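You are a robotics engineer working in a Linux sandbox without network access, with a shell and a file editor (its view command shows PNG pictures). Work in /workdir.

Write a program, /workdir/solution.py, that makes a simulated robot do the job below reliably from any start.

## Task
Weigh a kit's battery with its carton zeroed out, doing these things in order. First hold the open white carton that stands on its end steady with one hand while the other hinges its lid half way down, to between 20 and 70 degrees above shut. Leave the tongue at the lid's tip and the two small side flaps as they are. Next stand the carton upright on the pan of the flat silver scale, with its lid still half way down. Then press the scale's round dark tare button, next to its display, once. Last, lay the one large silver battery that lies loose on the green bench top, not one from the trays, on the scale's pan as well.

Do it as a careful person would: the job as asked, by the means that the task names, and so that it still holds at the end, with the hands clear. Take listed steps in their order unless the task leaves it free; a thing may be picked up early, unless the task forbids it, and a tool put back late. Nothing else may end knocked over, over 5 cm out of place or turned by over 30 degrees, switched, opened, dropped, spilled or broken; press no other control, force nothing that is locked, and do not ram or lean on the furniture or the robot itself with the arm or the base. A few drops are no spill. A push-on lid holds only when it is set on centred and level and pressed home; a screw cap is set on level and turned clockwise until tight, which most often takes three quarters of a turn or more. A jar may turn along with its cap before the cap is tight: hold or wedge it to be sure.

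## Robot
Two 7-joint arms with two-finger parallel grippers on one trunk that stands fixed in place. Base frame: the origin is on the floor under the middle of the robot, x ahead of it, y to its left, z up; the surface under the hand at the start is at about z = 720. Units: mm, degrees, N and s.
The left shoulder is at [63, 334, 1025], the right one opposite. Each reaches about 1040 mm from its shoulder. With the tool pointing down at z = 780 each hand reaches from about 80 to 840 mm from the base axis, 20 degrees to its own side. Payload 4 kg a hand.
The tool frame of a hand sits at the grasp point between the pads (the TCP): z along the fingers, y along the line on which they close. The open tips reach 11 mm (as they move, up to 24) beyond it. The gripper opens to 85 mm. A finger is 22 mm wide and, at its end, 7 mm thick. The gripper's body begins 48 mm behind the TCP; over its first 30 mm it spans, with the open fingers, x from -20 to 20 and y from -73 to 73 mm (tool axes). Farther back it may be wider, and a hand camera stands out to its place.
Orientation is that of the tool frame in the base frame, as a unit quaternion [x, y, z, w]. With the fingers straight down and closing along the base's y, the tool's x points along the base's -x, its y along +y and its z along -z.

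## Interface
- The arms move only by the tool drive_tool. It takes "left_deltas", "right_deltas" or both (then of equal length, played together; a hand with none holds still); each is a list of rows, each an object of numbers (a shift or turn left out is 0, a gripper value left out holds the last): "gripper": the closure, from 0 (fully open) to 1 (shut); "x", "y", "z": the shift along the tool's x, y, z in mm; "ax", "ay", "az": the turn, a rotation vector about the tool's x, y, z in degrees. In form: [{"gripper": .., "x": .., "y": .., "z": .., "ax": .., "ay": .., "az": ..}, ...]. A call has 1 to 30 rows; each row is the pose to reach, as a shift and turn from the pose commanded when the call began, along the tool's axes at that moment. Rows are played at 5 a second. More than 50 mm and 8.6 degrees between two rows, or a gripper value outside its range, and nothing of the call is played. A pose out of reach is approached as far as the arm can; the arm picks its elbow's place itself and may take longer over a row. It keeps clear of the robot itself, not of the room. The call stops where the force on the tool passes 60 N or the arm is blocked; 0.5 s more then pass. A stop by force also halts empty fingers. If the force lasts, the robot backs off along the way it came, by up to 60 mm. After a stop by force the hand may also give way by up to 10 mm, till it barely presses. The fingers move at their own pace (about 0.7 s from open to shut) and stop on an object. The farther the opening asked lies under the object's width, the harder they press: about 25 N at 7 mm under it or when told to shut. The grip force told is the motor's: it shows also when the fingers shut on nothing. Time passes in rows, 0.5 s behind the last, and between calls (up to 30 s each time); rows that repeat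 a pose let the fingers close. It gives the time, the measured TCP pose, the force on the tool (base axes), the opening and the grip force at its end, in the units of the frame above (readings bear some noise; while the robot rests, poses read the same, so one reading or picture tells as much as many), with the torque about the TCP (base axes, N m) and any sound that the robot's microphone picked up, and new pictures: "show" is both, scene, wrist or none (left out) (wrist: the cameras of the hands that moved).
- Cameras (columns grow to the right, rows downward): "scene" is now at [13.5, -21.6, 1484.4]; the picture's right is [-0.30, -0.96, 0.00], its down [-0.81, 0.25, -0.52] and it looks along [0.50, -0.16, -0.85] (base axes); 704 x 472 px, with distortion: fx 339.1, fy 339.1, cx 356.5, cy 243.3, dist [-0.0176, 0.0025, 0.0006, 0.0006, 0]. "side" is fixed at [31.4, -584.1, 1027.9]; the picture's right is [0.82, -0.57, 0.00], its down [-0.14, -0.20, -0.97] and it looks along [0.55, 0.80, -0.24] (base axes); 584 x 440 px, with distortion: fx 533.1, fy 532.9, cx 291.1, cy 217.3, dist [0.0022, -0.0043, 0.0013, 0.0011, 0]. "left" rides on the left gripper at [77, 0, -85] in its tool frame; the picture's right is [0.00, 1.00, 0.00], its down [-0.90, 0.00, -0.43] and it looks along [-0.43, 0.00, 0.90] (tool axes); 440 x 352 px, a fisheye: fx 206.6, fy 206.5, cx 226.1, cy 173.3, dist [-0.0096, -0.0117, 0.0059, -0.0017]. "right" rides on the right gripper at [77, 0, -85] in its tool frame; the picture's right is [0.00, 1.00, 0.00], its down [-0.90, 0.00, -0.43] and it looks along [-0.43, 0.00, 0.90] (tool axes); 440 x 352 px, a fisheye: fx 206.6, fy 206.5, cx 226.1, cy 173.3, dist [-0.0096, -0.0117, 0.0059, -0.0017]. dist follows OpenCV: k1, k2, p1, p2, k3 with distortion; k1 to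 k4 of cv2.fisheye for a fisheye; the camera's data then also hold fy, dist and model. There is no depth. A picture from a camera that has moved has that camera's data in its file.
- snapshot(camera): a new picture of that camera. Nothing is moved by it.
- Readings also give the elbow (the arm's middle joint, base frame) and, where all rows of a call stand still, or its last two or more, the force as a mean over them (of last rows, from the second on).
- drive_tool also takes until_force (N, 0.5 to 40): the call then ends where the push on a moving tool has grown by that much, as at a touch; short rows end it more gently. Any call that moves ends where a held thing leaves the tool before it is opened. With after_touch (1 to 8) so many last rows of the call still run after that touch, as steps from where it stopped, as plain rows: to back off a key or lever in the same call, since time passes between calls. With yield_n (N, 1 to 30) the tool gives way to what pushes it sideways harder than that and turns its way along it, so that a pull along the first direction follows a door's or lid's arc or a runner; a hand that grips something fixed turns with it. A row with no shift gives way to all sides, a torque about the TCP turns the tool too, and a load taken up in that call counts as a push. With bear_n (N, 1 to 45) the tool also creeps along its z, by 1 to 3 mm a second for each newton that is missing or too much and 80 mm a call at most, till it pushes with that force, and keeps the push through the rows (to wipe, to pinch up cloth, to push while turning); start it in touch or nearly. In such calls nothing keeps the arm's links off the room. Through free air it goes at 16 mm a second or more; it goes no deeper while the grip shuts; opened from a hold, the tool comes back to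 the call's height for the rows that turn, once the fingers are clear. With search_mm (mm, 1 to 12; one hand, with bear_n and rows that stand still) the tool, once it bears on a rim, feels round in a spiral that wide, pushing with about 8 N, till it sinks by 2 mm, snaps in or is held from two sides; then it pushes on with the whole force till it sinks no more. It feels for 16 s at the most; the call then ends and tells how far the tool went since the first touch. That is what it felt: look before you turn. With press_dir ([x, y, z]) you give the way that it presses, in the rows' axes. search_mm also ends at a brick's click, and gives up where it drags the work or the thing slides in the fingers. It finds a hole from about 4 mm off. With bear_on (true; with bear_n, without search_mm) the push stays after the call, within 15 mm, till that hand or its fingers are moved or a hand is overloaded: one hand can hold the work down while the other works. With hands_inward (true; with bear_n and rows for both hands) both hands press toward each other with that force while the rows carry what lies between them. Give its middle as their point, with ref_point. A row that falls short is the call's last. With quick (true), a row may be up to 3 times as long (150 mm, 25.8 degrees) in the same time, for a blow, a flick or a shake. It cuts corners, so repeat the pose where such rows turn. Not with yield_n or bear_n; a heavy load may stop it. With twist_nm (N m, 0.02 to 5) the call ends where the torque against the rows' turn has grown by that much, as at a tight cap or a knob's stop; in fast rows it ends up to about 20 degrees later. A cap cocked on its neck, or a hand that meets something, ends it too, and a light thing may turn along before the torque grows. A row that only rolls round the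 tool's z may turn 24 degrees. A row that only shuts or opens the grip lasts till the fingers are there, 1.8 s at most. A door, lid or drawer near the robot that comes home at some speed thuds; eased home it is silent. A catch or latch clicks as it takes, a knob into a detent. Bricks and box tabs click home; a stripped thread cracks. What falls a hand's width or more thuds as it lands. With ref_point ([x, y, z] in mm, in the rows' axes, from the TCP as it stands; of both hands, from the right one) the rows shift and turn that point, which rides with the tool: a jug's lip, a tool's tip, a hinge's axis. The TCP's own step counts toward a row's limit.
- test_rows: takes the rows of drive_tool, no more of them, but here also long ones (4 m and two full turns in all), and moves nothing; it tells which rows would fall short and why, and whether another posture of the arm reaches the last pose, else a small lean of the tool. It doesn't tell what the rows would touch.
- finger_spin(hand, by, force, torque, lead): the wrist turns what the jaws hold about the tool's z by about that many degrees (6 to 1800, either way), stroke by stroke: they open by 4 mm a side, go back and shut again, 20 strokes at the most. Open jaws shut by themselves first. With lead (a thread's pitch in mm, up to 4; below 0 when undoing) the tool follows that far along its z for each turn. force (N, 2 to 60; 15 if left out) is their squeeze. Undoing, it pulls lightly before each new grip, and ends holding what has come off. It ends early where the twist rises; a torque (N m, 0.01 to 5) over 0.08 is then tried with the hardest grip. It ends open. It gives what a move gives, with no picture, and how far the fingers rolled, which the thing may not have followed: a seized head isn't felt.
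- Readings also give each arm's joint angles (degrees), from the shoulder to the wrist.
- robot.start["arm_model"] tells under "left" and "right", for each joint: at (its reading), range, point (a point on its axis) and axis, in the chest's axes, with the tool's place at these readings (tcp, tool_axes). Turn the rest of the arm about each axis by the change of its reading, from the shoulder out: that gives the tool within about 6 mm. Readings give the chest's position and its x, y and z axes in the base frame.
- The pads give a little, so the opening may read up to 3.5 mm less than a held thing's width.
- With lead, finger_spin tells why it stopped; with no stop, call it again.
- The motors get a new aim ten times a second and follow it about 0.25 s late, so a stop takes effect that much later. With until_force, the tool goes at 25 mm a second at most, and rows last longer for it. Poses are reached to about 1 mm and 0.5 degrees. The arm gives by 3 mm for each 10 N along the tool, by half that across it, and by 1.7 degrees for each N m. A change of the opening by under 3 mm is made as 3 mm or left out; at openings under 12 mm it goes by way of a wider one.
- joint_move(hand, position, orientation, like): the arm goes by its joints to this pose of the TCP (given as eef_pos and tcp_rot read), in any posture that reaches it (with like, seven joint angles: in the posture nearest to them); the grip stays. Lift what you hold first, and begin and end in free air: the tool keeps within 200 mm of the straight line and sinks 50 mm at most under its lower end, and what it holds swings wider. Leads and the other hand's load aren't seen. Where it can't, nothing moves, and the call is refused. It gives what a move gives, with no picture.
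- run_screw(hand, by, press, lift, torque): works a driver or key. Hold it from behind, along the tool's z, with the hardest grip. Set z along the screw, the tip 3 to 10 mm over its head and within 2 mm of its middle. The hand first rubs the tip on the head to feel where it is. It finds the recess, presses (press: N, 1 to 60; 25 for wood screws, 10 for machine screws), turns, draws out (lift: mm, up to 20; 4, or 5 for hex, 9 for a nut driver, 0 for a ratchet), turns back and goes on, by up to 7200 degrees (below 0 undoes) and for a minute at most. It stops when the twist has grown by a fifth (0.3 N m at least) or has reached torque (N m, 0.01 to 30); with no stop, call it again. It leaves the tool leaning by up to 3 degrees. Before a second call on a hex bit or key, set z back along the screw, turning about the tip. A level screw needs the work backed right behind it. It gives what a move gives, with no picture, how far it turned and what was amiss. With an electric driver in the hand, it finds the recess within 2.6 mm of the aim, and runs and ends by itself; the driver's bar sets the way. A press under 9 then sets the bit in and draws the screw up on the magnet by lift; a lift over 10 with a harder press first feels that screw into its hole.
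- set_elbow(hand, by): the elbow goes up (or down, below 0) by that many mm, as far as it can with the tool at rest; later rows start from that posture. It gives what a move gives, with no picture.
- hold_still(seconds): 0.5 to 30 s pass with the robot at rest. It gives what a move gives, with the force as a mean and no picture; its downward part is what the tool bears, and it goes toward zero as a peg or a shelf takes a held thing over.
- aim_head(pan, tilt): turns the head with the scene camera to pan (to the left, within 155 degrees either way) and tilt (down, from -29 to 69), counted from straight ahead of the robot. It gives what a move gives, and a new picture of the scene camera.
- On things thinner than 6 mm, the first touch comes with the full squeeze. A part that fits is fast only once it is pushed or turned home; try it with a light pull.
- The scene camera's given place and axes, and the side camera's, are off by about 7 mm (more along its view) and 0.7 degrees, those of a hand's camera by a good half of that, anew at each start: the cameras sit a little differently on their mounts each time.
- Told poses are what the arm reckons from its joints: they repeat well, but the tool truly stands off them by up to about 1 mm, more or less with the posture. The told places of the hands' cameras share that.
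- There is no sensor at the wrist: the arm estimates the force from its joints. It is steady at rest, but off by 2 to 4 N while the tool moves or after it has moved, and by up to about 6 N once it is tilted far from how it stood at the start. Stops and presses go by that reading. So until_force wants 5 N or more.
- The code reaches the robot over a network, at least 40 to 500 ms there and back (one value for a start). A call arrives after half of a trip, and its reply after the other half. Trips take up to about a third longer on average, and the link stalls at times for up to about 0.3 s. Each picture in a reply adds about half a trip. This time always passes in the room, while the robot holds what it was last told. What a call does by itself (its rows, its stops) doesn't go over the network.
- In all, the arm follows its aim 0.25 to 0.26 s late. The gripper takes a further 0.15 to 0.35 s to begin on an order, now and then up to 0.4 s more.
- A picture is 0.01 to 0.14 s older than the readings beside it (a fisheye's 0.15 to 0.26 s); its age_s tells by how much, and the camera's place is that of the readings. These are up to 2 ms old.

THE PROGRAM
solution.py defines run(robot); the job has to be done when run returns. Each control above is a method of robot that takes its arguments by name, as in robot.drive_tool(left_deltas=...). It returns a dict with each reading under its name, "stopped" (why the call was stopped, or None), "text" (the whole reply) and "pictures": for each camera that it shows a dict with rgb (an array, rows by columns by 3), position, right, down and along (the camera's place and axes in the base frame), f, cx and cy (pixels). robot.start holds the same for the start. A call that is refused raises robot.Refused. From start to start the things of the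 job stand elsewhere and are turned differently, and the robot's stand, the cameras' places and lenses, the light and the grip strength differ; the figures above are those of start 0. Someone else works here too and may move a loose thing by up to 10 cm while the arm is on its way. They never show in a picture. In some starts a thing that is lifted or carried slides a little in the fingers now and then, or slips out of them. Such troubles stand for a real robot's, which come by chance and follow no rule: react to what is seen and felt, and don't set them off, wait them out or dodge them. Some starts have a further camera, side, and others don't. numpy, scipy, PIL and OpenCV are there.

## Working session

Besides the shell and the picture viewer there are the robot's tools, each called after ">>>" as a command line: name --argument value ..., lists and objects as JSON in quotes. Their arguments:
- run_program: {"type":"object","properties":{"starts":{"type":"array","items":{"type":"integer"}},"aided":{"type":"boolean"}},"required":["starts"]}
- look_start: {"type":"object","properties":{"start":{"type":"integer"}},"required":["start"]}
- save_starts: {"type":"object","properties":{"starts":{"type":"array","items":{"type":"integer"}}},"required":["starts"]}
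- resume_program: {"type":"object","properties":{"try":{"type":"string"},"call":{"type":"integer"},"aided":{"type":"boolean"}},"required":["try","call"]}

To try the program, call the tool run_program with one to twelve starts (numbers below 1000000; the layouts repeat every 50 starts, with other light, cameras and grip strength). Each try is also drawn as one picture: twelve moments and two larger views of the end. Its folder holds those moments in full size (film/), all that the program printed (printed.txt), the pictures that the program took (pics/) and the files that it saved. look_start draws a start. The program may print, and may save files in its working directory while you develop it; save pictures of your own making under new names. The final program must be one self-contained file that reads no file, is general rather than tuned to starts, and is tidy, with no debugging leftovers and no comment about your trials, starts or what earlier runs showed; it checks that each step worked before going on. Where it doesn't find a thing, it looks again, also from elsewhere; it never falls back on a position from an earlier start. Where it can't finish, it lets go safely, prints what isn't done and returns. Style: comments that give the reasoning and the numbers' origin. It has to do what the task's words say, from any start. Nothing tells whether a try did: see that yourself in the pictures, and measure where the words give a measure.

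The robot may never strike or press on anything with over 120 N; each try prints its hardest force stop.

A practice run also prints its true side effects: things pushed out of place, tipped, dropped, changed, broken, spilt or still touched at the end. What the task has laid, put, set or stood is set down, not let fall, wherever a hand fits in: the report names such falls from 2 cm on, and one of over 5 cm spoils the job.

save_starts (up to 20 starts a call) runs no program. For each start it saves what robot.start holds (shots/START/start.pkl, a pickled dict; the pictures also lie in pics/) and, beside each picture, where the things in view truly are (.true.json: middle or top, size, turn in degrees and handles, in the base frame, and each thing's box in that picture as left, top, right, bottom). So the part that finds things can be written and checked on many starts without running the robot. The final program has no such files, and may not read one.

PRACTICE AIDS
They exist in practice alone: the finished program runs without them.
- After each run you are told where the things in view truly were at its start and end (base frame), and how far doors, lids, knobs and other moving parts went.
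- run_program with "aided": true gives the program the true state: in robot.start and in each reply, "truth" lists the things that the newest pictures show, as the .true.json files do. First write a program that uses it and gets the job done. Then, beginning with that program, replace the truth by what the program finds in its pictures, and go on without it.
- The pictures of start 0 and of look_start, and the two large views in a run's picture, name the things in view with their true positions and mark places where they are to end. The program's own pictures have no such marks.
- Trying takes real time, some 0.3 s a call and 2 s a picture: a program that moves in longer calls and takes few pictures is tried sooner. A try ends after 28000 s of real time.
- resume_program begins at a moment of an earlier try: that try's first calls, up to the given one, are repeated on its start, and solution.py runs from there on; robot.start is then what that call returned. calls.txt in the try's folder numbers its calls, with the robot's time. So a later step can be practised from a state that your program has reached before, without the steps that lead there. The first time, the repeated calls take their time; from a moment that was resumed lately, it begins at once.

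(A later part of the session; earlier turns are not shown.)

```bash
cd /workdir && for s in 3 13 14 16 18 20; do echo == $s; grep -n -E "room|plan_pinch|find_cell|draw_cell|battery|PRINT" runs/014_start$s/log.txt | cut -c1-170 | head -40; done
```

```text
== 3
42:  160 find_cell #37 (427 -198 720 y-75 t0) B(425 -200 720 y-75 t0)
43:  160 room 0.0 False -11 (6, 'kit tub lid')
44:  160 room 180.0 False -11 (26, 'kit tub lid')
45:  160 > draw_cell_out
46:  160 plan_pinch [(10, 'left', 270, 10), (38, 'left', 180, 3), (1040, 'right', 0, 8), (1382, 'right', 90, 6)]
47:  178 still #38 battery (426 -202 720 y-74 t0) 0.79 was (427 -198 720 y-75 t0) B(425 -200 720 y-75 t0)
48:  180 still #39 battery (426 -201 720 y-73 t0) 0.81 was (426 -202 720 y-74 t0) B(425 -200 720 y-75 t0)
49:  185 still #40 battery (440 -215 720 y-66 t0) -0.38 was (426 -201 720 y-73 t0) B(354 -180 720 y-92 t0)
50:  185 PRINT Trouble: the battery is not where it was.
55:  210 find_cell #43 (355 -179 720 y-92 t0) B(354 -180 720 y-92 t0)
56:  210 room 0.0 True 59 (79, 'clear kit tub')
57:  210 room 0.0 True 59 (79, 'clear kit tub')
58:  210 room 180.0 True 59 (79, 'clear kit tub')
60:  224 still #44 battery (354 -178 720 y-91 t0) 0.78 was (355 -179 720 y-92 t0) B(354 -180 720 y-92 t0)
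61:  226 still #45 battery (354 -180 720 y-92 t0) 0.85 was (354 -178 720 y-91 t0) B(354 -180 720 y-92 t0)
62:  231 still #46 battery (354 -180 720 y-92 t0) 0.87 was (354 -180 720 y-92 t0) B(354 -180 720 y-92 t0)
63:  233 still #47 battery (354 -180 720 y-92 t0) 0.88 was (354 -180 720 y-92 t0) B(354 -180 720 y-92 t0)
64:  235 still #48 battery (354 -180 720 y-92 t0) 0.89 was (354 -180 720 y-92 t0) B(354 -180 720 y-92 t0)
73:  262 still #54 battery (573 97 738 y92 t0) 0.48 was (570 98 738 y90 t0) B(571 98 738 y91 t0)
76:  274 PRINT Done: the carton stands on the pan with its lid at about 48 degrees, the scale is tared and the battery lies on the pan.
== 13
42:  150 find_cell #37 (429 20 720 y110 t0) B(429 20 720 y109 t0)
43:  150 room 0.0 False 6 (33, 'rubber stamp')
44:  150 room 180.0 False 5 (33, 'rubber stamp')
45:  150 > draw_cell_out
46:  150 plan_pinch [(3, 'left', 90, 3), (34, 'right', 0, 34), (567, 'left', 270, 7), (972, 'right', 180, 2)]
47:  163 still #38 battery (429 19 720 y110 t0) 0.73 was (429 20 720 y110 t0) B(429 20 720 y109 t0)
48:  165 still #39 battery (428 20 720 y110 t0) 0.76 was (429 19 720 y110 t0) B(429 20 720 y109 t0)
49:  170 still #40 battery (429 21 720 y109 t0) 0.76 was (428 20 720 y110 t0) B(429 20 720 y109 t0)
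50:  171 still #41 battery (429 20 720 y110 t0) 0.79 was (429 21 720 y109 t0) B(429 20 720 y109 t0)
51:  173 still #42 battery (430 20 720 y110 t0) 0.76 was (429 20 720 y110 t0) B(429 20 720 y109 t0)
52:  183 < draw_cell_out
55:  190 find_cell #45 (354 -7 720 y109 t0) B(354 -7 720 y110 t0)
56:  190 room 0.0 True 64 (91, 'rubber stamp')
57:  190 room 0.0 True 64 (91, 'rubber stamp')
58:  190 room 180.0 True 64 (91, 'rubber stamp')
60:  207 still #46 battery (353 -7 720 y112 t0) 0.71 was (354 -7 720 y109 t0) B(354 -7 720 y110 t0)
61:  209 still #47 battery (354 -8 720 y110 t0) 0.76 was (353 -7 720 y112 t0) B(354 -7 720 y110 t0)
62:  213 still #48 battery (353 -7 720 y110 t0) 0.83 was (354 -8 720 y110 t0) B(354 -7 720 y110 t0)
63:  214 still #49 battery (353 -7 720 y110 t0) 0.82 was (353 -7 720 y110 t0) B(354 -7 720 y110 t0)
64:  216 still #50 battery (353 -7 720 y110 t0) 0.85 was (353 -7 720 y110 t0) B(354 -7 720 y110 t0)
73:  238 still #56 battery (589 82 738 y0 t0) 0.48 was (590 82 738 y-0 t0) B(589 82 738 y0 t0)
76:  247 PRINT Done: the carton stands on the pan with its lid at about 40 degrees, the scale is tared and the battery lies on the pan.
== 14
43:  156 find_cell #38 (231 36 720 y121 t0) B(230 38 720 y121 t0)
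44:  156 room 0.0 False 4 (218, 'rubber stamp')
45:  156 room 180.0 False 4 (218, 'rubber stamp')
46:  156 > draw_cell_out
47:  156 plan_pinch [(6, 'right', 270, 6), (31, 'left', 180, 22), (160, 'right', 0, 52), (210, 'left', 90, 38)]
48:  170 still #39 battery (229 37 720 y121 t0) 0.73 was (231 36 720 y121 t0) B(230 38 720 y121 t0)
49:  172 still #40 battery (229 36 720 y121 t0) 0.80 was (229 37 720 y121 t0) B(230 38 720 y121 t0)
50:  176 still #41 battery (230 37 720 y121 t0) 0.87 was (229 36 720 y121 t0) B(230 38 720 y121 t0)
51:  178 still #42 battery (230 37 720 y120 t0) 0.87 was (230 37 720 y121 t0) B(230 38 720 y121 t0)
52:  180 still #43 battery (229 36 720 y121 t0) 0.87 was (230 37 720 y120 t0) B(230 38 720 y121 t0)
53:  191 < draw_cell_out
56:  198 find_cell #46 (300 76 720 y122 t0) B(299 78 720 y121 t0)
57:  198 room 0.0 True 67 (157, 'rubber stamp')
58:  198 room 0.0 True 67 (157, 'rubber stamp')
59:  198 room 180.0 True 67 (151, 'rubber stamp')
61:  221 still #47 battery (299 76 720 y121 t0) 0.73 was (300 76 720 y122 t0) B(299 78 720 y121 t0)
62:  223 still #48 battery (298 77 720 y121 t0) 0.79 was (299 76 720 y121 t0) B(299 78 720 y121 t0)
63:  228 still #49 battery (299 77 720 y121 t0) 0.82 was (298 77 720 y121 t0) B(299 78 720 y121 t0)
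64:  229 still #50 battery (299 77 720 y121 t0) 0.82 was (299 77 720 y121 t0) B(299 78 720 y121 t0)
65:  231 still #51 battery (299 77 720 y121 t0) 0.86 was (299 77 720 y121 t0) B(299 78 720 y121 t0)
74:  252 still #57 battery (585 149 738 y75 t0) 0.70 was (584 149 738 y75 t0) B(585 150 738 y75 t0)
77:  263 PRINT Done: the carton stands on the pan with its lid at about 44 degrees, the scale is tared and the battery lies on the pan.
== 16
44:  165 find_cell #39 (427 -224 720 y111 t0) B(426 -223 720 y112 t0)
45:  165 room 0.0 False -2 (13, 'kit tub lid')
46:  165 room 180.0 False -6 (-3, 'kit tub lid')
47:  165 > draw_cell_out
48:  165 plan_pinch [(14, 'left', 90, 14), (46, 'left', 0, 3), (1408, 'right', 270, 6), (1606, 'right', 180, 6)]
49:  184 still #40 battery (427 -222 720 y113 t0) 0.77 was (427 -224 720 y111 t0) B(426 -223 720 y112 t0)
50:  187 still #41 battery (427 -221 720 y112 t0) 0.80 was (427 -222 720 y113 t0) B(426 -223 720 y112 t0)
51:  192 still #42 battery (402 -219 720 y109 t0) -0.03 was (427 -221 720 y112 t0) B(376 -199 720 y108 t0)
52:  192 PRINT Trouble: the battery is not where it was.
57:  217 find_cell #45 (378 -201 720 y108 t0) B(376 -199 720 y108 t0)
58:  217 room 0.0 True 39 (61, 'clear kit tub')
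59:  217 room 0.0 True 39 (61, 'clear kit tub')
60:  217 room 180.0 True 39 (49, 'kit tub lid')
62:  237 still #46 battery (378 -198 720 y108 t0) 0.73 was (378 -201 720 y108 t0) B(376 -199 720 y108 t0)
63:  239 still #47 battery (376 -197 720 y107 t0) 0.78 was (378 -198 720 y108 t0) B(376 -199 720 y108 t0)
64:  244 still #48 battery (376 -198 720 y107 t0) 0.83 was (376 -197 720 y107 t0) B(376 -199 720 y108 t0)
65:  246 still #49 battery (376 -198 720 y108 t0) 0.84 was (376 -198 720 y107 t0) B(376 -199 720 y108 t0)
66:  248 still #50 battery (376 -198 720 y108 t0) 0.87 was (376 -198 720 y108 t0) B(376 -199 720 y108 t0)
70:  257 PRINT Trouble: the battery slipped out of the fingers.
75:  290 find_cell #55 (396 75 720 y84 t0) B(396 74 720 y84 t0)
76:  290 room 0.0 True 72 (77, 'rubber stamp')
77:  290 room 0.0 True 72 (77, 'rubber stamp')
78:  290 room 180.0 True 72 (77, 'rubber stamp')
80:  310 still #56 battery (395 76 720 y85 t0) 0.73 was (396 75 720 y84 t0) B(396 74 720 y84 t0)
81:  312 still #57 battery (395 75 720 y85 t0) 0.77 was (395 76 720 y85 t0) B(396 74 720 y84 t0)
82:  317 still #58 battery (396 75 720 y84 t0) 0.81 was (395 75 720 y85 t0) B(396 74 720 y84 t0)
83:  319 still #59 battery (396 75 720 y85 t0) 0.81 was (396 75 720 y84 t0) B(396 74 720 y84 t0)
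84:  321 still #60 battery (396 75 720 y84 t0) 0.81 was (396 75 720 y85 t0) B(396 74 720 y84 t0)
93:  342 still #66 battery (567 96 738 y89 t0) 0.70 was (568 97 738 y90 t0) B(568 95 738 y90 t0)
96:  359 PRINT Done: the carton stands on the pan with its lid at about 48 degrees, the scale is tared and the battery lies on the pan.
== 18
40:  153 find_cell #35 (224 -230 720 y31 t0) B(219 -228 720 y31 t0)
41:  153 room 0.0 False 8 (188, 'kit tub lid')
42:  153 room 180.0 False 8 (210, 'clear kit tub')
43:  153 > draw_cell_out
44:  153 plan_pinch [(4, 'left', 0, 3), (113, 'left', 90, 7)]
45:  178 still #36 battery (221 -227 720 y32 t0) 0.70 was (224 -230 720 y31 t0) B(219 -228 720 y31 t0)
46:  180 still #37 battery (220 -228 720 y32 t0) 0.75 was (221 -227 720 y32 t0) B(219 -228 720 y31 t0)
47:  185 still #38 battery (219 -229 720 y31 t0) 0.79 was (220 -228 720 y32 t0) B(219 -228 720 y31 t0)
48:  186 still #39 battery (219 -229 720 y31 t0) 0.78 was (219 -229 720 y31 t0) B(219 -228 720 y31 t0)
49:  189 still #40 battery (218 -230 720 y32 t0) 0.81 was (219 -229 720 y31 t0) B(219 -228 720 y31 t0)
50:  199 < draw_cell_out
53:  208 find_cell #43 (288 -191 720 y32 t0) B(287 -187 720 y32 t0)
54:  208 room 0.0 True 65 (142, 'rubber stamp')
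55:  208 room 0.0 True 65 (142, 'rubber stamp')
56:  208 room 180.0 True 65 (156, 'clear kit tub')
58:  232 still #44 battery (288 -189 720 y32 t0) 0.71 was (288 -191 720 y32 t0) B(287 -187 720 y32 t0)
59:  234 still #45 battery (287 -188 720 y32 t0) 0.75 was (288 -189 720 y32 t0) B(287 -187 720 y32 t0)
60:  239 still #46 battery (288 -186 720 y32 t0) 0.79 was (287 -188 720 y32 t0) B(287 -187 720 y32 t0)
61:  241 still #47 battery (288 -187 720 y32 t0) 0.79 was (288 -186 720 y32 t0) B(287 -187 720 y32 t0)
62:  243 still #48 battery (288 -186 720 y32 t0) 0.81 was (288 -187 720 y32 t0) B(287 -187 720 y32 t0)
71:  266 still #54 battery (576 51 738 y91 t0) 0.49 was (576 53 738 y91 t0) B(576 51 738 y90 t0)
74:  278 PRINT Done: the carton stands on the pan with its lid at about 41 degrees, the scale is tared and the battery lies on the pan.
== 20
45:  182 find_cell #40 (333 -100 720 y-91 t0) B(331 -99 720 y-92 t0)
46:  182 room 0.0 True 81 (119, 'rubber stamp')
47:  182 room 0.0 True 81 (119, 'rubber stamp')
48:  182 room 180.0 True 81 (119, 'rubber stamp')
50:  202 still #41 battery (333 -101 720 y-92 t0) 0.79 was (333 -100 720 y-91 t0) B(331 -99 720 y-92 t0)
51:  204 still #42 battery (333 -101 720 y-92 t0) 0.85 was (333 -101 720 y-92 t0) B(331 -99 720 y-92 t0)
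52:  210 still #43 battery (333 -101 720 y-92 t0) 0.87 was (333 -101 720 y-92 t0) B(331 -99 720 y-92 t0)
53:  212 still #44 battery (333 -101 720 y-92 t0) 0.87 was (333 -101 720 y-92 t0) B(331 -99 720 y-92 t0)
54:  215 still #45 battery (333 -101 720 y-92 t0) 0.88 was (333 -101 720 y-92 t0) B(331 -99 720 y-92 t0)
58:  229 PRINT Trouble: the battery has slid in the fingers.
66:  264 find_cell #51 (401 138 720 y48 t0) B(399 139 720 y47 t0)
67:  264 room 0.0 False 6 (108, 'rubber stamp')
68:  264 room 180.0 False 6 (108, 'rubber stamp')
69:  264 > draw_cell_out
70:  264 plan_pinch [(12, 'right', 90, 12), (16, 'left', 180, 16), (189, 'left', 0, 7), (421, 'right', 270, 6)]
71:  284 still #52 battery (400 138 720 y46 t0) 0.75 was (401 138 720 y48 t0) B(399 139 720 y47 t0)
72:  286 still #53 battery (401 139 720 y47 t0) 0.80 was (400 138 720 y46 t0) B(399 139 720 y47 t0)
73:  292 still #54 battery (420 152 720 y33 t0) -0.42 was (401 139 720 y47 t0) B(375 220 720 y46 t0)
74:  292 PRINT Trouble: the battery is not where it was.
79:  319 find_cell #57 (375 220 720 y46 t0) B(375 220 720 y46 t0)
80:  319 room 0.0 True 29 (163, 'sealed kit carton')
81:  319 room 0.0 True 29 (163, 'sealed kit carton')
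82:  319 room 180.0 True 88 (191, 'rubber stamp')
84:  334 still #58 battery (373 222 720 y47 t0) 0.72 was (375 220 720 y46 t0) B(375 220 720 y46 t0)
85:  337 still #59 battery (375 222 720 y45 t0) 0.76 was (373 222 720 y47 t0) B(375 220 720 y46 t0)
86:  342 still #60 battery (375 221 720 y46 t0) 0.82 was (375 222 720 y45 t0) B(375 220 720 y46 t0)
87:  344 still #61 battery (375 222 720 y46 t0) 0.81 was (375 221 720 y46 t0) B(375 220 720 y46 t0)
88:  347 still #62 battery (375 222 720 y46 t0) 0.84 was (375 222 720 y46 t0) B(375 220 720 y46 t0)
97:  372 still #68 battery (588 80 738 y0 t0) 0.49 was (589 80 738 y0 t0) B(587 80 738 y0 t0)
100:  382 PRINT Done: the carton stands on the pan with its lid at about 44 degrees, the scale is tared and the battery lies on the pan.
```

>>> run_program --starts '[21,22,23,24,25,26,27,28,29,50,51,52]' --aided true

```text
start 21: the program ran to its end; ended at 207 s after 161 calls; force stops 0; side effects: none; picture: runs/015_start21/film.png
truly, at the start (base frame, mm): bar-marked carton middle [366.0, 23.0, 769.0], turned -130.0 degrees; bar-marked carton lid middle [378.0, 13.0, 827.0], turned to 118.0 degrees (shut 0.0, open 150.0); packing scale pan top [618.0, 130.0, 738.0], turned -90.0 degrees; packing scale tare button middle [514.0, 75.0, 739.0], slid to -0.0 (shut 0.0, open 2.0); large battery middle [273.0, -175.0, 724.0], turned -111.0 degrees; kit tub lid middle [560.0, -335.0, 826.0], turned 90.0 degrees; bar-marked carton tongue middle [384.0, 9.0, 841.0], turned to 106.0 degrees (shut 18.0, open 108.0); ink pad middle [580.0, -150.0, 728.0], turned 90.0 degrees; clear kit tub middle [560.0, -335.0, 770.0], turned 90.0 degrees; rubber stamp middle [530.0, -30.0, 759.0], turned 95.0 degrees;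 sealed kit carton middle [530.0, 350.0, 731.0], turned 170.0 degrees; bar-marked carton seam-side flap middle [388.0, 47.0, 824.0], turned to 100.0 degrees (shut 0.0, open 120.0); bar-marked carton plain-side flap middle [347.0, -3.0, 824.0], turned to 100.0 degrees (shut 0.0, open 120.0); packing scale middle [600.0, 130.0, 729.0], turned -90.0 degrees; sealed kit carton middle [520.0, 480.0, 731.0], turned -175.0 degrees; lot card middle [750.0, -150.0, 720.0], turned 99.0 degrees
truly, at the end (base frame, mm): bar-marked carton middle [650.0, 152.0, 787.0], turned -70.0 degrees; bar-marked carton lid middle [655.0, 153.0, 843.0], turned to 48.9 degrees (shut 0.0, open 150.0); packing scale pan top [618.0, 130.0, 738.0], turned -90.0 degrees; packing scale tare button middle [514.0, 75.0, 739.0], slid to -0.0 (shut 0.0, open 2.0); large battery middle [604.0, 80.0, 742.0], turned 0.0 degrees; kit tub lid middle [560.0, -335.0, 826.0], turned 90.0 degrees; sealed kit carton middle [530.0, 350.0, 731.0], turned 170.0 degrees; clear kit tub middle [560.0, -335.0, 770.0], turned 90.0 degrees; bar-marked carton seam-side flap middle [641.0, 182.0, 842.0], turned to 99.3 degrees (shut 0.0, open 120.0); sealed kit carton middle [520.0, 480.0, 731.0], turned -175.0 degrees; bar-marked carton tongue middle [645.0, 150.0, 855.0], turned to 106.1 degrees (shut 18.0, open 108.0); ink pad middle [580.0, -150.0, 728.0], turned 90.0 degrees; rubber stamp middle [530.0, -30.0, 759.0], turned 95.0 degrees; packing scale middle [600.0, 130.0, 729.0], turned -90.0 degrees; tester power switch middle [355.0, 647.0, 768.0], slid to -0.0 (shut 0.0, open 12.0); black parts bag middle [718.0, 431.0, 742.0]
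truly, parts that move: bar-marked carton lid turns from 0 (shut) to 150 (open) degrees: 118 at the start, 47.7 to 118 on the way, 48.9 at the end; packing scale tare button slides from 0 (shut) to 2 (open) mm: -0 at the start, -0 to -0 on the way, -0 at the end; bar-marked carton tongue turns from 18 (shut) to 108 (open) degrees: 106 at the start, 106 to 106.1 on the way, 106.1 at the end; bar-marked carton seam-side flap turns from 0 (shut) to 120 (open) degrees: 100 at the start, 99.3 to 100 on the way, 99.3 at the end; bar-marked carton plain-side flap turns from 0 (shut) to 120 (open) degrees: 100 at the start, 99.4 to 100 on the way, 99.4 at the end; tester power switch slides from 0 (shut) to 12 (open) mm: -0 at the start, -0 to -0 on the way, -0 at the end; test key slides from 0 (shut) to 4 (open) mm: -0 at the start, -0 to -0 on the way, -0 at the end
Done: the carton stands on the pan with its lid at about 48 degrees, the scale is tared and the battery lies on the pan.

start 22: the program ran to its end; ended at 317 s after 175 calls; force stops 0; side effects: none; picture: runs/015_start22/film.png
truly, at the start (base frame, mm): bar-marked carton middle [489.0, 130.0, 769.0], turned -3.0 degrees; bar-marked carton lid middle [490.0, 146.0, 827.0], turned to 118.0 degrees (shut 0.0, open 150.0); packing scale pan top [668.0, 180.0, 738.0], turned -90.0 degrees; packing scale tare button middle [564.0, 125.0, 739.0], slid to -0.0 (shut 0.0, open 2.0); large battery middle [318.0, 89.0, 724.0], turned 62.0 degrees; sealed kit carton middle [580.0, 400.0, 731.0], turned 170.0 degrees; sealed kit carton middle [570.0, 530.0, 731.0], turned -175.0 degrees; bar-marked carton seam-side flap middle [457.0, 134.0, 824.0], turned to 100.0 degrees (shut 0.0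, open 120.0); bar-marked carton tongue middle [490.0, 153.0, 841.0], turned to 106.0 degrees (shut 18.0, open 108.0); bar-marked carton plain-side flap middle [521.0, 131.0, 824.0], turned to 100.0 degrees (shut 0.0, open 120.0); kit tub lid middle [610.0, -285.0, 826.0], turned 90.0 degrees; rubber stamp middle [580.0, 20.0, 759.0], turned 95.0 degrees; black parts bag middle [768.0, 481.0, 742.0]; tester power switch middle [405.0, 697.0, 768.0], slid to -0.0 (shut 0.0, open 12.0); clear kit tub middle [610.0, -285.0, 770.0], turned 90.0 degrees; ink pad middle [630.0, -100.0, 728.0], turned 90.0 degrees
truly, at the end (base frame, mm): bar-marked carton middle [703.0, 204.0, 787.0], turned 72.0 degrees; bar-marked carton lid middle [699.0, 206.0, 843.0], turned to 47.6 degrees (shut 0.0, open 150.0); packing scale pan top [668.0, 180.0, 738.0], turned -90.0 degrees; packing scale tare button middle [564.0, 125.0, 739.0], slid to -0.0 (shut 0.0, open 2.0); large battery middle [637.0, 166.0, 742.0], turned 75.0 degrees; kit tub lid middle [610.0, -285.0, 826.0], turned 90.0 degrees; clear kit tub middle [610.0, -285.0, 770.0], turned 90.0 degrees; sealed kit carton middle [580.0, 400.0, 731.0], turned 170.0 degrees; bar-marked carton plain-side flap middle [711.0, 235.0, 842.0], turned to 99.1 degrees (shut 0.0, open 120.0); bar-marked carton tongue middle [710.0, 202.0, 855.0], turned to 106.2 degrees (shut 18.0, open 108.0); bar-marked carton seam-side flap middle [692.0, 174.0, 842.0], turned to 99.1 degrees (shut 0.0, open 120.0); sealed kit carton middle [570.0, 530.0, 731.0], turned -175.0 degrees; ink pad middle [630.0, -100.0, 728.0], turned 90.0 degrees; packing scale middle [650.0, 180.0, 729.0], turned -90.0 degrees; rubber stamp middle [580.0, 20.0, 759.0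], turned 95.0 degrees; tester power switch middle [405.0, 697.0, 768.0], slid to -0.0 (shut 0.0, open 12.0)
truly, parts that move: bar-marked carton lid turns from 0 (shut) to 150 (open) degrees: 118 at the start, 45.5 to 118 on the way, 47.6 at the end; packing scale tare button slides from 0 (shut) to 2 (open) mm: -0 at the start, -0 to -0 on the way, -0 at the end; bar-marked carton seam-side flap turns from 0 (shut) to 120 (open) degrees: 100 at the start, 99.1 to 100 on the way, 99.1 at the end; bar-marked carton tongue turns from 18 (shut) to 108 (open) degrees: 106 at the start, 106 to 106.2 on the way, 106.2 at the end; bar-marked carton plain-side flap turns from 0 (shut) to 120 (open) degrees: 100 at the start, 99.1 to 100 on the way, 99.1 at the end; tester power switch slides from 0 (shut) to 12 (open) mm: -0 at the start, -0 to -0 on the way, -0 at the end; test key slides from 0 (shut) to 4 (open) mm: -0 at the start, -0 to -0 on the way, -0 at the end
Trouble: the battery is not where it was.
Done: the carton stands on the pan with its lid at about 47 degrees, the scale is tared and the battery lies on the pan.

start 23: the program ran to its end; ended at 205 s after 168 calls; force stops 0; side effects: none; picture: runs/015_start23/film.png
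truly, at the start (base frame, mm): bar-marked carton middle [420.0, 109.0, 769.0], turned 159.0 degrees; bar-marked carton lid middle [414.0, 95.0, 827.0], turned to 118.0 degrees (shut 0.0, open 150.0); packing scale pan top [618.0, 180.0, 738.0], turned -90.0 degrees; packing scale tare button middle [514.0, 125.0, 739.0], slid to -0.0 (shut 0.0, open 2.0); large battery middle [273.0, 10.0, 724.0], turned 5.0 degrees; bar-marked carton tongue middle [412.0, 88.0, 841.0], turned to 106.0 degrees (shut 18.0, open 108.0); sealed kit carton middle [530.0, 400.0, 731.0], turned 170.0 degrees; bar-marked carton seam-side flap middle [449.0, 96.0, 824.0], turned to 100.0 degrees (shut 0.0, open 120.0); bar-marked carton plain-side flap middle [389.0, 119.0, 824.0], turned to 100.0 degrees (shut 0.0, open 120.0); kit tub lid middle [560.0, -285.0, 826.0], turned 90.0 degrees; rubber stamp middle [530.0, 20.0, 759.0], turned 95.0 degrees; sealed kit carton middle [520.0, 530.0, 731.0], turned -175.0 degrees; packing scale middle [600.0, 180.0, 729.0], turned -90.0 degrees; ink pad middle [580.0, -100.0, 728.0], turned 90.0 degrees; black parts bag middle [718.0, 481.0, 742.0]; clear kit tub middle [560.0, -285.0, 770.0], turned 90.0 degrees
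truly, at the end (base frame, mm): bar-marked carton middle [642.0, 209.0, 787.0], turned -141.0 degrees; bar-marked carton lid middle [643.0, 207.0, 842.0], turned to 34.0 degrees (shut 0.0, open 150.0); packing scale pan top [618.0, 180.0, 738.0], turned -90.0 degrees; packing scale tare button middle [514.0, 125.0, 739.0], slid to -0.0 (shut 0.0, open 2.0); large battery middle [574.0, 162.0, 742.0], turned 90.0 degrees; kit tub lid middle [560.0, -285.0, 826.0], turned 90.0 degrees; clear kit tub middle [560.0, -285.0, 770.0], turned 90.0 degrees; bar-marked carton tongue middle [635.0, 218.0, 850.0], turned to 106.1 degrees (shut 18.0, open 108.0); sealed kit carton middle [530.0, 400.0, 731.0], turned 170.0 degrees; sealed kit carton middle [520.0, 530.0, 731.0], turned -175.0 degrees; ink pad middle [580.0, -100.0, 728.0], turned 90.0 degrees; packing scale middle [600.0, 180.0, 729.0], turned -90.0 degrees; rubber stamp middle [530.0, 20.0, 759.0], turned 95.0 degrees; tape dispenser middle [740.0, -290.0, 756.0], turned 114.0 degrees; black parts bag middle [718.0, 481.0, 742.0]; tester power switch middle [355.0, 697.0, 768.0], slid to -0.0 (shut 0.0, open 12.0)
truly, parts that move: bar-marked carton lid turns from 0 (shut) to 150 (open) degrees: 118 at the start, 32.4 to 118 on the way, 34 at the end; packing scale tare button slides from 0 (shut) to 2 (open) mm: -0 at the start, -0 to -0 on the way, -0 at the end; bar-marked carton tongue turns from 18 (shut) to 108 (open) degrees: 106 at the start, 106 to 106.1 on the way, 106.1 at the end; bar-marked carton seam-side flap turns from 0 (shut) to 120 (open) degrees: 100 at the start, 99.4 to 100 on the way, 99.4 at the end; bar-marked carton plain-side flap turns from 0 (shut) to 120 (open) degrees: 100 at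 the start, 99.4 to 100 on the way, 99.4 at the end; tester power switch slides from 0 (shut) to 12 (open) mm: -0 at the start, -0 to -0 on the way, -0 at the end; test key slides from 0 (shut) to 4 (open) mm: -0 at the start, -0 to -0 on the way, -0 at the end
Done: the carton stands on the pan with its lid at about 32 degrees, the scale is tared and the battery lies on the pan.

start 24: the program ran to its end; ended at 250 s after 189 calls; force stops 0; side effects: none; picture: runs/015_start24/film.png
truly, at the start (base frame, mm): bar-marked carton middle [514.0, 25.0, 769.0], turned 71.0 degrees; bar-marked carton lid middle [499.0, 30.0, 827.0], turned to 118.0 degrees (shut 0.0, open 150.0); packing scale pan top [718.0, 130.0, 738.0], turned -90.0 degrees; packing scale tare button middle [614.0, 75.0, 739.0], slid to -0.0 (shut 0.0, open 2.0); large battery middle [386.0, -159.0, 724.0], turned 98.0 degrees; bar-marked carton plain-side flap middle [523.0, 56.0, 824.0], turned to 100.0 degrees (shut 0.0, open 120.0); kit tub lid middle [660.0, -335.0, 826.0], turned 90.0 degrees; bar-marked carton seam-side flap middle [502.0, -5.0, 824.0], turned to 100.0 degrees (shut 0.0, open 120.0); bar-marked carton tongue middle [492.0, 33.0, 841.0], turned to 106.0 degrees (shut 18.0, open 108.0); sealed kit carton middle [630.0, 350.0, 731.0], turned 170.0 degrees; clear kit tub middle [660.0, -335.0, 770.0], turned 90.0 degrees; packing scale middle [700.0, 130.0, 729.0], turned -90.0 degrees; rubber stamp middle [630.0, -30.0, 759.0], turned 95.0 degrees; ink pad middle [680.0, -150.0, 728.0], turned 90.0 degrees; sealed kit carton middle [620.0, 480.0, 731.0], turned -175.0 degrees; black parts bag middle [818.0, 431.0, 742.0]
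truly, at the end (base frame, mm): bar-marked carton middle [735.0, 175.0, 787.0], turned -8.0 degrees; bar-marked carton lid middle [736.0, 179.0, 843.0], turned to 42.8 degrees (shut 0.0, open 150.0); packing scale pan top [718.0, 130.0, 738.0], turned -90.0 degrees; packing scale tare button middle [614.0, 75.0, 739.0], slid to -0.0 (shut 0.0, open 2.0); large battery middle [676.0, 118.0, 742.0], turned 106.0 degrees; kit tub lid middle [660.0, -335.0, 826.0], turned 90.0 degrees; sealed kit carton middle [630.0, 350.0, 731.0], turned 170.0 degrees; clear kit tub middle [660.0, -335.0, 770.0], turned 90.0 degrees; bar-marked carton seam-side flap middle [704.0, 182.0, 842.0], turned to 99.1 degrees (shut 0.0, open 120.0); sealed kit carton middle [620.0, 480.0, 731.0], turned -175.0 degrees; rubber stamp middle [630.0, -30.0, 759.0], turned 95.0 degrees; tester power switch middle [455.0, 647.0, 768.0], slid to -0.0 (shut 0.0, open 12.0); bar-marked carton tongue middle [734.0, 167.0, 853.0], turned to 106.1 degrees (shut 18.0, open 108.0); ink pad middle [680.0, -150.0, 728.0], turned 90.0 degrees; test key middle [454.0, 702.0, 765.0], slid to -0.0 (shut 0.0, open 4.0); packing scale middle [700.0, 130.0, 729.0], turned -90.0 degrees
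truly, parts that move: bar-marked carton lid turns from 0 (shut) to 150 (open) degrees: 118 at the start, 40.3 to 118 on the way, 42.8 at the end; packing scale tare button slides from 0 (shut) to 2 (open) mm: -0 at the start, -0 to -0 on the way, -0 at the end; bar-marked carton plain-side flap turns from 0 (shut) to 120 (open) degrees: 100 at the start, 99.2 to 100 on the way, 99.2 at the end; bar-marked carton seam-side flap turns from 0 (shut) to 120 (open) degrees: 100 at the start, 99.1 to 100 on the way, 99.1 at the end; bar-marked carton tongue turns from 18 (shut) to 108 (open) degrees: 106 at the start, 106 to 106.1 on the way, 106.1 at the end; tester power switch slides from 0 (shut) to 12 (open) mm: -0 at the start, -0 to -0 on the way, -0 at the end; test key slides from 0 (shut) to 4 (open) mm: -0 at the start, -0 to -0 on the way, -0 at the end; add key slides from 0 (shut) to 4 (open) mm: -0 at the start, -0 to -0 on the way, -0 at the end
Done: the carton stands on the pan with its lid at about 41 degrees, the scale is tared and the battery lies on the pan.

start 25: the program ran to its end; ended at 230 s after 154 calls; force stops 0; side effects: none; picture: runs/015_start25/film.png
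truly, at the start (base frame, mm): bar-marked carton middle [454.0, 80.0, 769.0], turned -15.0 degrees; bar-marked carton lid middle [458.0, 95.0, 827.0], turned to 118.0 degrees (shut 0.0, open 150.0); packing scale pan top [668.0, 130.0, 738.0], turned -90.0 degrees; packing scale tare button middle [564.0, 75.0, 739.0], slid to -0.0 (shut 0.0, open 2.0); large battery middle [396.0, -24.0, 724.0], turned 116.0 degrees; bar-marked carton tongue middle [460.0, 102.0, 841.0], turned to 106.0 degrees (shut 18.0, open 108.0); bar-marked carton plain-side flap middle [486.0, 73.0, 824.0], turned to 100.0 degrees (shut 0.0, open 120.0); bar-marked carton seam-side flap middle [424.0, 90.0, 824.0], turned to 100.0 degrees (shut 0.0, open 120.0); rubber stamp middle [580.0, -30.0, 759.0], turned 95.0 degrees; sealed kit carton middle [580.0, 350.0, 731.0], turned 170.0 degrees; kit tub lid middle [610.0, -335.0, 826.0], turned 90.0 degrees; ink pad middle [630.0, -150.0, 728.0], turned 90.0 degrees; sealed kit carton middle [570.0, 480.0, 731.0], turned -175.0 degrees; clear kit tub middle [610.0, -335.0, 770.0], turned 90.0 degrees; packing scale middle [650.0, 130.0, 729.0], turned -90.0 degrees
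truly, at the end (base frame, mm): bar-marked carton middle [693.0, 158.0, 787.0], turned 43.0 degrees; bar-marked carton lid middle [690.0, 161.0, 843.0], turned to 46.5 degrees (shut 0.0, open 150.0); packing scale pan top [668.0, 130.0, 738.0], turned -90.0 degrees; packing scale tare button middle [564.0, 75.0, 739.0], slid to -0.0 (shut 0.0, open 2.0); large battery middle [620.0, 112.0, 742.0], turned 90.0 degrees; kit tub lid middle [610.0, -335.0, 826.0], turned 90.0 degrees; sealed kit carton middle [580.0, 350.0, 731.0], turned 170.0 degrees; clear kit tub middle [610.0, -335.0, 770.0], turned 90.0 degrees; sealed kit carton middle [570.0, 480.0, 731.0], turned -175.0 degrees; bar-marked carton seam-side flap middle [668.0, 137.0, 842.0], turned to 99.3 degrees (shut 0.0, open 120.0); rubber stamp middle [580.0, -30.0, 759.0], turned 95.0 degrees; bar-marked carton tongue middle [698.0, 153.0, 855.0], turned to 106.1 degrees (shut 18.0, open 108.0); ink pad middle [630.0, -150.0, 728.0], turned 90.0 degrees; tester power switch middle [405.0, 647.0, 768.0], slid to -0.0 (shut 0.0, open 12.0); packing scale middle [650.0, 130.0, 729.0], turned -90.0 degrees; test key middle [404.0, 702.0, 765.0], slid to -0.0 (shut 0.0, open 4.0)
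truly, parts that move: bar-marked carton lid turns from 0 (shut) to 150 (open) degrees: 118 at the start, 45 to 118 on the way, 46.5 at the end; packing scale tare button slides from 0 (shut) to 2 (open) mm: -0 at the start, -0 to -0 on the way, -0 at the end; bar-marked carton tongue turns from 18 (shut) to 108 (open) degrees: 106 at the start, 106 to 106.1 on the way, 106.1 at the end; bar-marked carton plain-side flap turns from 0 (shut) to 120 (open) degrees: 100 at the start, 99.3 to 100 on the way, 99.3 at the end; bar-marked carton seam-side flap turns from 0 (shut) to 120 (open) degrees: 100 at the start, 99.3 to 100 on the way, 99.3 at the end; tester power switch slides from 0 (shut) to 12 (open) mm: -0 at the start, -0 to -0 on the way, -0 at the end; test key slides from 0 (shut) to 4 (open) mm: -0 at the start, -0 to -0 on the way, -0 at the end
Done: the carton stands on the pan with its lid at about 45 degrees, the scale is tared and the battery lies on the pan.

start 26: the program ran to its end; ended at 261 s after 160 calls; force stops 0; side effects: none; picture: runs/015_start26/film.png
truly, at the start (base frame, mm): bar-marked carton middle [403.0, 78.0, 769.0], turned -138.0 degrees; bar-marked carton lid middle [413.0, 67.0, 827.0], turned to 118.0 degrees (shut 0.0, open 150.0); packing scale pan top [618.0, 130.0, 738.0], turned -90.0 degrees; packing scale tare button middle [514.0, 75.0, 739.0], slid to -0.0 (shut 0.0, open 2.0); large battery middle [237.0, 15.0, 724.0], turned -2.0 degrees; kit tub lid middle [560.0, -335.0, 826.0], turned 90.0 degrees; rubber stamp middle [530.0, -30.0, 759.0], turned 95.0 degrees; ink pad middle [580.0, -150.0, 728.0], turned 90.0 degrees; bar-marked carton tongue middle [418.0, 61.0, 841.0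], turned to 106.0 degrees (shut 18.0, open 108.0); clear kit tub middle [560.0, -335.0, 770.0], turned 90.0 degrees; bar-marked carton plain-side flap middle [380.0, 55.0, 824.0], turned to 100.0 degrees (shut 0.0, open 120.0); bar-marked carton seam-side flap middle [428.0, 98.0, 824.0], turned to 100.0 degrees (shut 0.0, open 120.0); sealed kit carton middle [530.0, 350.0, 731.0], turned 170.0 degrees; parts scoop middle [720.0, -15.0, 741.0], turned -175.0 degrees; lot card middle [750.0, -150.0, 720.0], turned 99.0 degrees; sealed kit carton middle [520.0, 480.0, 731.0], turned -175.0 degrees
truly, at the end (base frame, mm): bar-marked carton middle [644.0, 158.0, 787.0], turned -138.0 degrees; bar-marked carton lid middle [647.0, 155.0, 843.0], turned to 46.4 degrees (shut 0.0, open 150.0); packing scale pan top [618.0, 130.0, 738.0], turned -90.0 degrees; packing scale tare button middle [514.0, 75.0, 739.0], slid to -0.0 (shut 0.0, open 2.0); large battery middle [577.0, 113.0, 742.0], turned 89.0 degrees; kit tub lid middle [560.0, -335.0, 826.0], turned 90.0 degrees; sealed kit carton middle [530.0, 350.0, 731.0], turned 170.0 degrees; clear kit tub middle [560.0, -335.0, 770.0], turned 90.0 degrees; bar-marked carton tongue middle [639.0, 163.0, 855.0], turned to 106.2 degrees (shut 18.0, open 108.0); sealed kit carton middle [520.0, 480.0, 731.0], turned -175.0 degrees; bar-marked carton seam-side flap middle [669.0, 178.0, 842.0], turned to 99.1 degrees (shut 0.0, open 120.0); ink pad middle [580.0, -150.0, 728.0], turned 90.0 degrees; rubber stamp middle [530.0, -30.0, 759.0], turned 95.0 degrees; packing scale middle [600.0, 130.0, 729.0], turned -90.0 degrees; tester power switch middle [355.0, 647.0, 768.0], slid to -0.0 (shut 0.0, open 12.0); black parts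 bag middle [718.0, 431.0, 742.0]
truly, parts that move: bar-marked carton lid turns from 0 (shut) to 150 (open) degrees: 118 at the start, 44.4 to 118 on the way, 46.4 at the end; packing scale tare button slides from 0 (shut) to 2 (open) mm: -0 at the start, -0 to -0 on the way, -0 at the end; bar-marked carton tongue turns from 18 (shut) to 108 (open) degrees: 106 at the start, 106 to 106.2 on the way, 106.2 at the end; bar-marked carton plain-side flap turns from 0 (shut) to 120 (open) degrees: 100 at the start, 99.1 to 100 on the way, 99.1 at the end; bar-marked carton seam-side flap turns from 0 (shut) to 120 (open) degrees: 100 at the start, 99.1 to 100 on the way, 99.1 at the end; tester power switch slides from 0 (shut) to 12 (open) mm: -0 at the start, -0 to -0 on the way, -0 at the end; test key slides from 0 (shut) to 4 (open) mm: -0 at the start, -0 to -0 on the way, -0 at the end; ring-marked carton seam-side flap turns from 0 (shut) to 120 (open) degrees: 92 at the start, 92 to 92 on the way, 92 at the end
Done: the carton stands on the pan with its lid at about 46 degrees, the scale is tared and the battery lies on the pan.

start 27: the program ran to its end; ended at 282 s after 192 calls; force stops 0; side effects: none; picture: runs/015_start27/film.png
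truly, at the start (base frame, mm): bar-marked carton middle [415.0, 145.0, 769.0], turned 97.0 degrees; bar-marked carton lid middle [399.0, 143.0, 827.0], turned to 118.0 degrees (shut 0.0, open 150.0); packing scale pan top [618.0, 180.0, 738.0], turned -90.0 degrees; packing scale tare button middle [514.0, 125.0, 739.0], slid to -0.0 (shut 0.0, open 2.0); large battery middle [255.0, -132.0, 724.0], turned -116.0 degrees; sealed kit carton middle [530.0, 400.0, 731.0], turned 170.0 degrees; sealed kit carton middle [520.0, 530.0, 731.0], turned -175.0 degrees; bar-marked carton seam-side flap middle [417.0, 113.0, 824.0], turned to 100.0 degrees (shut 0.0, open 120.0); bar-marked carton tongue middle [392.0, 142.0, 841.0], turned to 106.0 degrees (shut 18.0, open 108.0); black parts bag middle [718.0, 481.0, 742.0]; bar-marked carton plain-side flap middle [409.0, 177.0, 824.0], turned to 100.0 degrees (shut 0.0, open 120.0); tester power switch middle [355.0, 697.0, 768.0], slid to -0.0 (shut 0.0, open 12.0); rubber stamp middle [530.0, 20.0, 759.0], turned 95.0 degrees; small screwdriver middle [705.0, 656.0, 727.0], turned -7.0 degrees; small screwdriver middle [700.0, 673.0, 740.0], turned 146.0 degrees; small screwdriver middle [710.0, 642.0, 727.0], turned 171.0 degrees
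truly, at the end (base frame, mm): bar-marked carton middle [662.0, 205.0, 787.0], turned 83.0 degrees; bar-marked carton lid middle [658.0, 205.0, 843.0], turned to 45.3 degrees (shut 0.0, open 150.0); packing scale pan top [618.0, 180.0, 738.0], turned -90.0 degrees; packing scale tare button middle [514.0, 125.0, 739.0], slid to -0.0 (shut 0.0, open 2.0); large battery middle [593.0, 169.0, 742.0], turned 76.0 degrees; kit tub lid middle [560.0, -285.0, 826.0], turned 90.0 degrees; clear kit tub middle [560.0, -285.0, 770.0], turned 90.0 degrees; sealed kit carton middle [530.0, 400.0, 731.0], turned 170.0 degrees; bar-marked carton plain-side flap middle [664.0, 237.0, 842.0], turned to 99.3 degrees (shut 0.0, open 120.0); bar-marked carton tongue middle [669.0, 204.0, 854.0], turned to 106.1 degrees (shut 18.0, open 108.0); sealed kit carton middle [520.0, 530.0, 731.0], turned -175.0 degrees; ink pad middle [580.0, -100.0, 728.0], turned 90.0 degrees; packing scale middle [600.0, 180.0, 729.0], turned -90.0 degrees; rubber stamp middle [530.0, 20.0, 759.0], turned 95.0 degrees; tape dispenser middle [740.0, -290.0, 756.0], turned 114.0 degrees; tester power switch middle [355.0, 697.0, 768.0], slid to -0.0 (shut 0.0, open 12.0)
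truly, parts that move: bar-marked carton lid turns from 0 (shut) to 150 (open) degrees: 118 at the start, 43.6 to 118 on the way, 45.3 at the end; packing scale tare button slides from 0 (shut) to 2 (open) mm: -0 at the start, -0 to -0 on the way, -0 at the end; bar-marked carton seam-side flap turns from 0 (shut) to 120 (open) degrees: 100 at the start, 99.3 to 100 on the way, 99.3 at the end; bar-marked carton tongue turns from 18 (shut) to 108 (open) degrees: 106 at the start, 106 to 106.1 on the way, 106.1 at the end; bar-marked carton plain-side flap turns from 0 (shut) to 120 (open) degrees: 100 at the start, 99.3 to 100 on the way, 99.3 at the end; tester power switch slides from 0 (shut) to 12 (open) mm: -0 at the start, -0 to -0 on the way, -0 at the end; test key slides from 0 (shut) to 4 (open) mm: -0 at the start, -0 to -0 on the way, -0 at the end
Trouble: the battery slipped out of the fingers.
Done: the carton stands on the pan with its lid at about 45 degrees, the scale is tared and the battery lies on the pan.

start 28: the program ran to its end; ended at 270 s after 185 calls; force stops 0; side effects: none; picture: runs/015_start28/film.png
truly, at the start (base frame, mm): bar-marked carton middle [394.0, 46.0, 769.0], turned 26.0 degrees; bar-marked carton lid middle [387.0, 60.0, 827.0], turned to 118.0 degrees (shut 0.0, open 150.0); packing scale pan top [618.0, 130.0, 738.0], turned -90.0 degrees; packing scale tare button middle [514.0, 75.0, 739.0], slid to -0.0 (shut 0.0, open 2.0); large battery middle [451.0, -163.0, 724.0], turned 54.0 degrees; kit tub lid middle [560.0, -335.0, 826.0], turned 90.0 degrees; sealed kit carton middle [530.0, 350.0, 731.0], turned 170.0 degrees; ink pad middle [580.0, -150.0, 728.0], turned 90.0 degrees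; rubber stamp middle [530.0, -30.0, 759.0], turned 95.0 degrees; clear kit tub middle [560.0, -335.0, 770.0], turned 90.0 degrees; bar-marked carton plain-side flap middle [422.0, 62.0, 824.0], turned to 100.0 degrees (shut 0.0, open 120.0); sealed kit carton middle [520.0, 480.0, 731.0], turned -175.0 degrees; bar-marked carton seam-side flap middle [364.0, 34.0, 824.0], turned to 100.0 degrees (shut 0.0, open 120.0); bar-marked carton tongue middle [384.0, 67.0, 841.0], turned to 106.0 degrees (shut 18.0, open 108.0); black parts bag middle [718.0, 431.0, 742.0]; packing scale middle [600.0, 130.0, 729.0], turned -90.0 degrees
truly, at the end (base frame, mm): bar-marked carton middle [650.0, 156.0, 787.0], turned 116.0 degrees; bar-marked carton lid middle [646.0, 154.0, 844.0], turned to 49.5 degrees (shut 0.0, open 150.0); packing scale pan top [618.0, 130.0, 738.0], turned -90.0 degrees; packing scale tare button middle [514.0, 75.0, 739.0], slid to -0.0 (shut 0.0, open 2.0); large battery middle [588.0, 119.0, 742.0], turned 75.0 degrees; kit tub lid middle [560.0, -335.0, 826.0], turned 90.0 degrees; sealed kit carton middle [530.0, 350.0, 731.0], turned 170.0 degrees; clear kit tub middle [560.0, -335.0, 770.0], turned 90.0 degrees; bar-marked carton plain-side flap middle [634.0, 184.0, 842.0], turned to 99.1 degrees (shut 0.0, open 120.0); sealed kit carton middle [520.0, 480.0, 731.0], turned -175.0 degrees; bar-marked carton tongue middle [655.0, 159.0, 855.0], turned to 106.2 degrees (shut 18.0, open 108.0); ink pad middle [580.0, -150.0, 728.0], turned 90.0 degrees; rubber stamp middle [530.0, -30.0, 759.0], turned 95.0 degrees; bar-marked carton seam-side flap middle [662.0, 126.0, 842.0], turned to 99.1 degrees (shut 0.0, open 120.0); packing scale middle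 [600.0, 130.0, 729.0], turned -90.0 degrees; tester power switch middle [355.0, 647.0, 768.0], slid to -0.0 (shut 0.0, open 12.0)
truly, parts that move: bar-marked carton lid turns from 0 (shut) to 150 (open) degrees: 118 at the start, 47.7 to 118 on the way, 49.5 at the end; packing scale tare button slides from 0 (shut) to 2 (open) mm: -0 at the start, -0 to -0 on the way, -0 at the end; bar-marked carton plain-side flap turns from 0 (shut) to 120 (open) degrees: 100 at the start, 99.1 to 100 on the way, 99.1 at the end; bar-marked carton seam-side flap turns from 0 (shut) to 120 (open) degrees: 100 at the start, 99.1 to 100 on the way, 99.1 at the end; bar-marked carton tongue turns from 18 (shut) to 108 (open) degrees: 106 at the start, 106 to 106.2 on the way, 106.2 at the end; tester power switch slides from 0 (shut) to 12 (open) mm: -0 at the start, -0 to -0 on the way, -0 at the end; test key slides from 0 (shut) to 4 (open) mm: -0 at the start, -0 to -0 on the way, -0 at the end
Done: the carton stands on the pan with its lid at about 48 degrees, the scale is tared and the battery lies on the pan.

start 29: the program ran to its end; ended at 297 s after 186 calls; force stops 0; side effects: none; picture: runs/015_start29/film.png
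truly, at the start (base frame, mm): bar-marked carton middle [449.0, 39.0, 769.0], turned -176.0 degrees; bar-marked carton lid middle [450.0, 23.0, 827.0], turned to 118.0 degrees (shut 0.0, open 150.0); packing scale pan top [668.0, 80.0, 738.0], turned -90.0 degrees; packing scale tare button middle [564.0, 25.0, 739.0], slid to -0.0 (shut 0.0, open 2.0); large battery middle [490.0, -76.0, 724.0], turned -75.0 degrees; bar-marked carton tongue middle [451.0, 16.0, 841.0], turned to 106.0 degrees (shut 18.0, open 108.0); bar-marked carton seam-side flap middle [481.0, 39.0, 824.0], turned to 100.0 degrees (shut 0.0, open 120.0); bar-marked carton plain-side flap middle [417.0, 35.0, 824.0], turned to 100.0 degrees (shut 0.0, open 120.0); kit tub lid middle [610.0, -385.0, 826.0], turned 90.0 degrees; sealed kit carton middle [580.0, 300.0, 731.0], turned 170.0 degrees; rubber stamp middle [580.0, -80.0, 759.0], turned 95.0 degrees; ink pad middle [630.0, -200.0, 728.0], turned 90.0 degrees; clear kit tub middle [610.0, -385.0, 770.0], turned 90.0 degrees; sealed kit carton middle [570.0, 430.0, 731.0], turned -175.0 degrees; packing scale middle [650.0, 80.0, 729.0], turned -90.0 degrees; parts scoop middle [770.0, -65.0, 741.0], turned -175.0 degrees
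truly, at the end (base frame, mm): bar-marked carton middle [694.0, 108.0, 787.0], turned -131.0 degrees; bar-marked carton lid middle [697.0, 106.0, 842.0], turned to 34.9 degrees (shut 0.0, open 150.0); packing scale pan top [668.0, 80.0, 738.0], turned -90.0 degrees; packing scale tare button middle [564.0, 25.0, 739.0], slid to -0.0 (shut 0.0, open 2.0); large battery middle [651.0, 35.0, 742.0], turned 0.0 degrees; kit tub lid middle [610.0, -385.0, 826.0], turned 90.0 degrees; sealed kit carton middle [580.0, 300.0, 731.0], turned 170.0 degrees; sealed kit carton middle [570.0, 430.0, 731.0], turned -175.0 degrees; rubber stamp middle [580.0, -80.0, 759.0], turned 95.0 degrees; clear kit tub middle [610.0, -385.0, 770.0], turned 90.0 degrees; tester power switch middle [405.0, 597.0, 768.0], slid to -0.0 (shut 0.0, open 12.0); ink pad middle [630.0, -200.0, 728.0], turned 90.0 degrees; bar-marked carton tongue middle [687.0, 115.0, 851.0], turned to 106.1 degrees (shut 18.0, open 108.0); test key middle [404.0, 652.0, 765.0], slid to -0.0 (shut 0.0, open 4.0); bar-marked carton plain-side flap middle [675.0, 83.0, 842.0], turned to 99.2 degrees (shut 0.0, open 120.0); bar-marked carton seam-side flap middle [717.0, 131.0, 842.0], turned to 99.2 degrees (shut 0.0, open 120.0)
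truly, parts that move: bar-marked carton lid turns from 0 (shut) to 150 (open) degrees: 118 at the start, 32.6 to 118 on the way, 34.9 at the end; packing scale tare button slides from 0 (shut) to 2 (open) mm: -0 at the start, -0 to -0 on the way, -0 at the end; bar-marked carton tongue turns from 18 (shut) to 108 (open) degrees: 106 at the start, 106 to 106.1 on the way, 106.1 at the end; bar-marked carton seam-side flap turns from 0 (shut) to 120 (open) degrees: 100 at the start, 99.2 to 100 on the way, 99.2 at the end; bar-marked carton plain-side flap turns from 0 (shut) to 120 (open) degrees: 100 at the start, 99.2 to 100 on the way, 99.2 at the end; tester power switch slides from 0 (shut) to 12 (open) mm: -0 at the start, -0 to -0 on the way, -0 at the end; test key slides from 0 (shut) to 4 (open) mm: -0 at the start, -0 to -0 on the way, -0 at the end; add key slides from 0 (shut) to 4 (open) mm: -0 at the start, -0 to -0 on the way, -0 at the end
Done: the carton stands on the pan with its lid at about 53 degrees, the scale is tared and the battery lies on the pan.

start 50: the program ran to its end; ended at 274 s after 158 calls; force stops 0; side effects: none; picture: runs/015_start50/film.png
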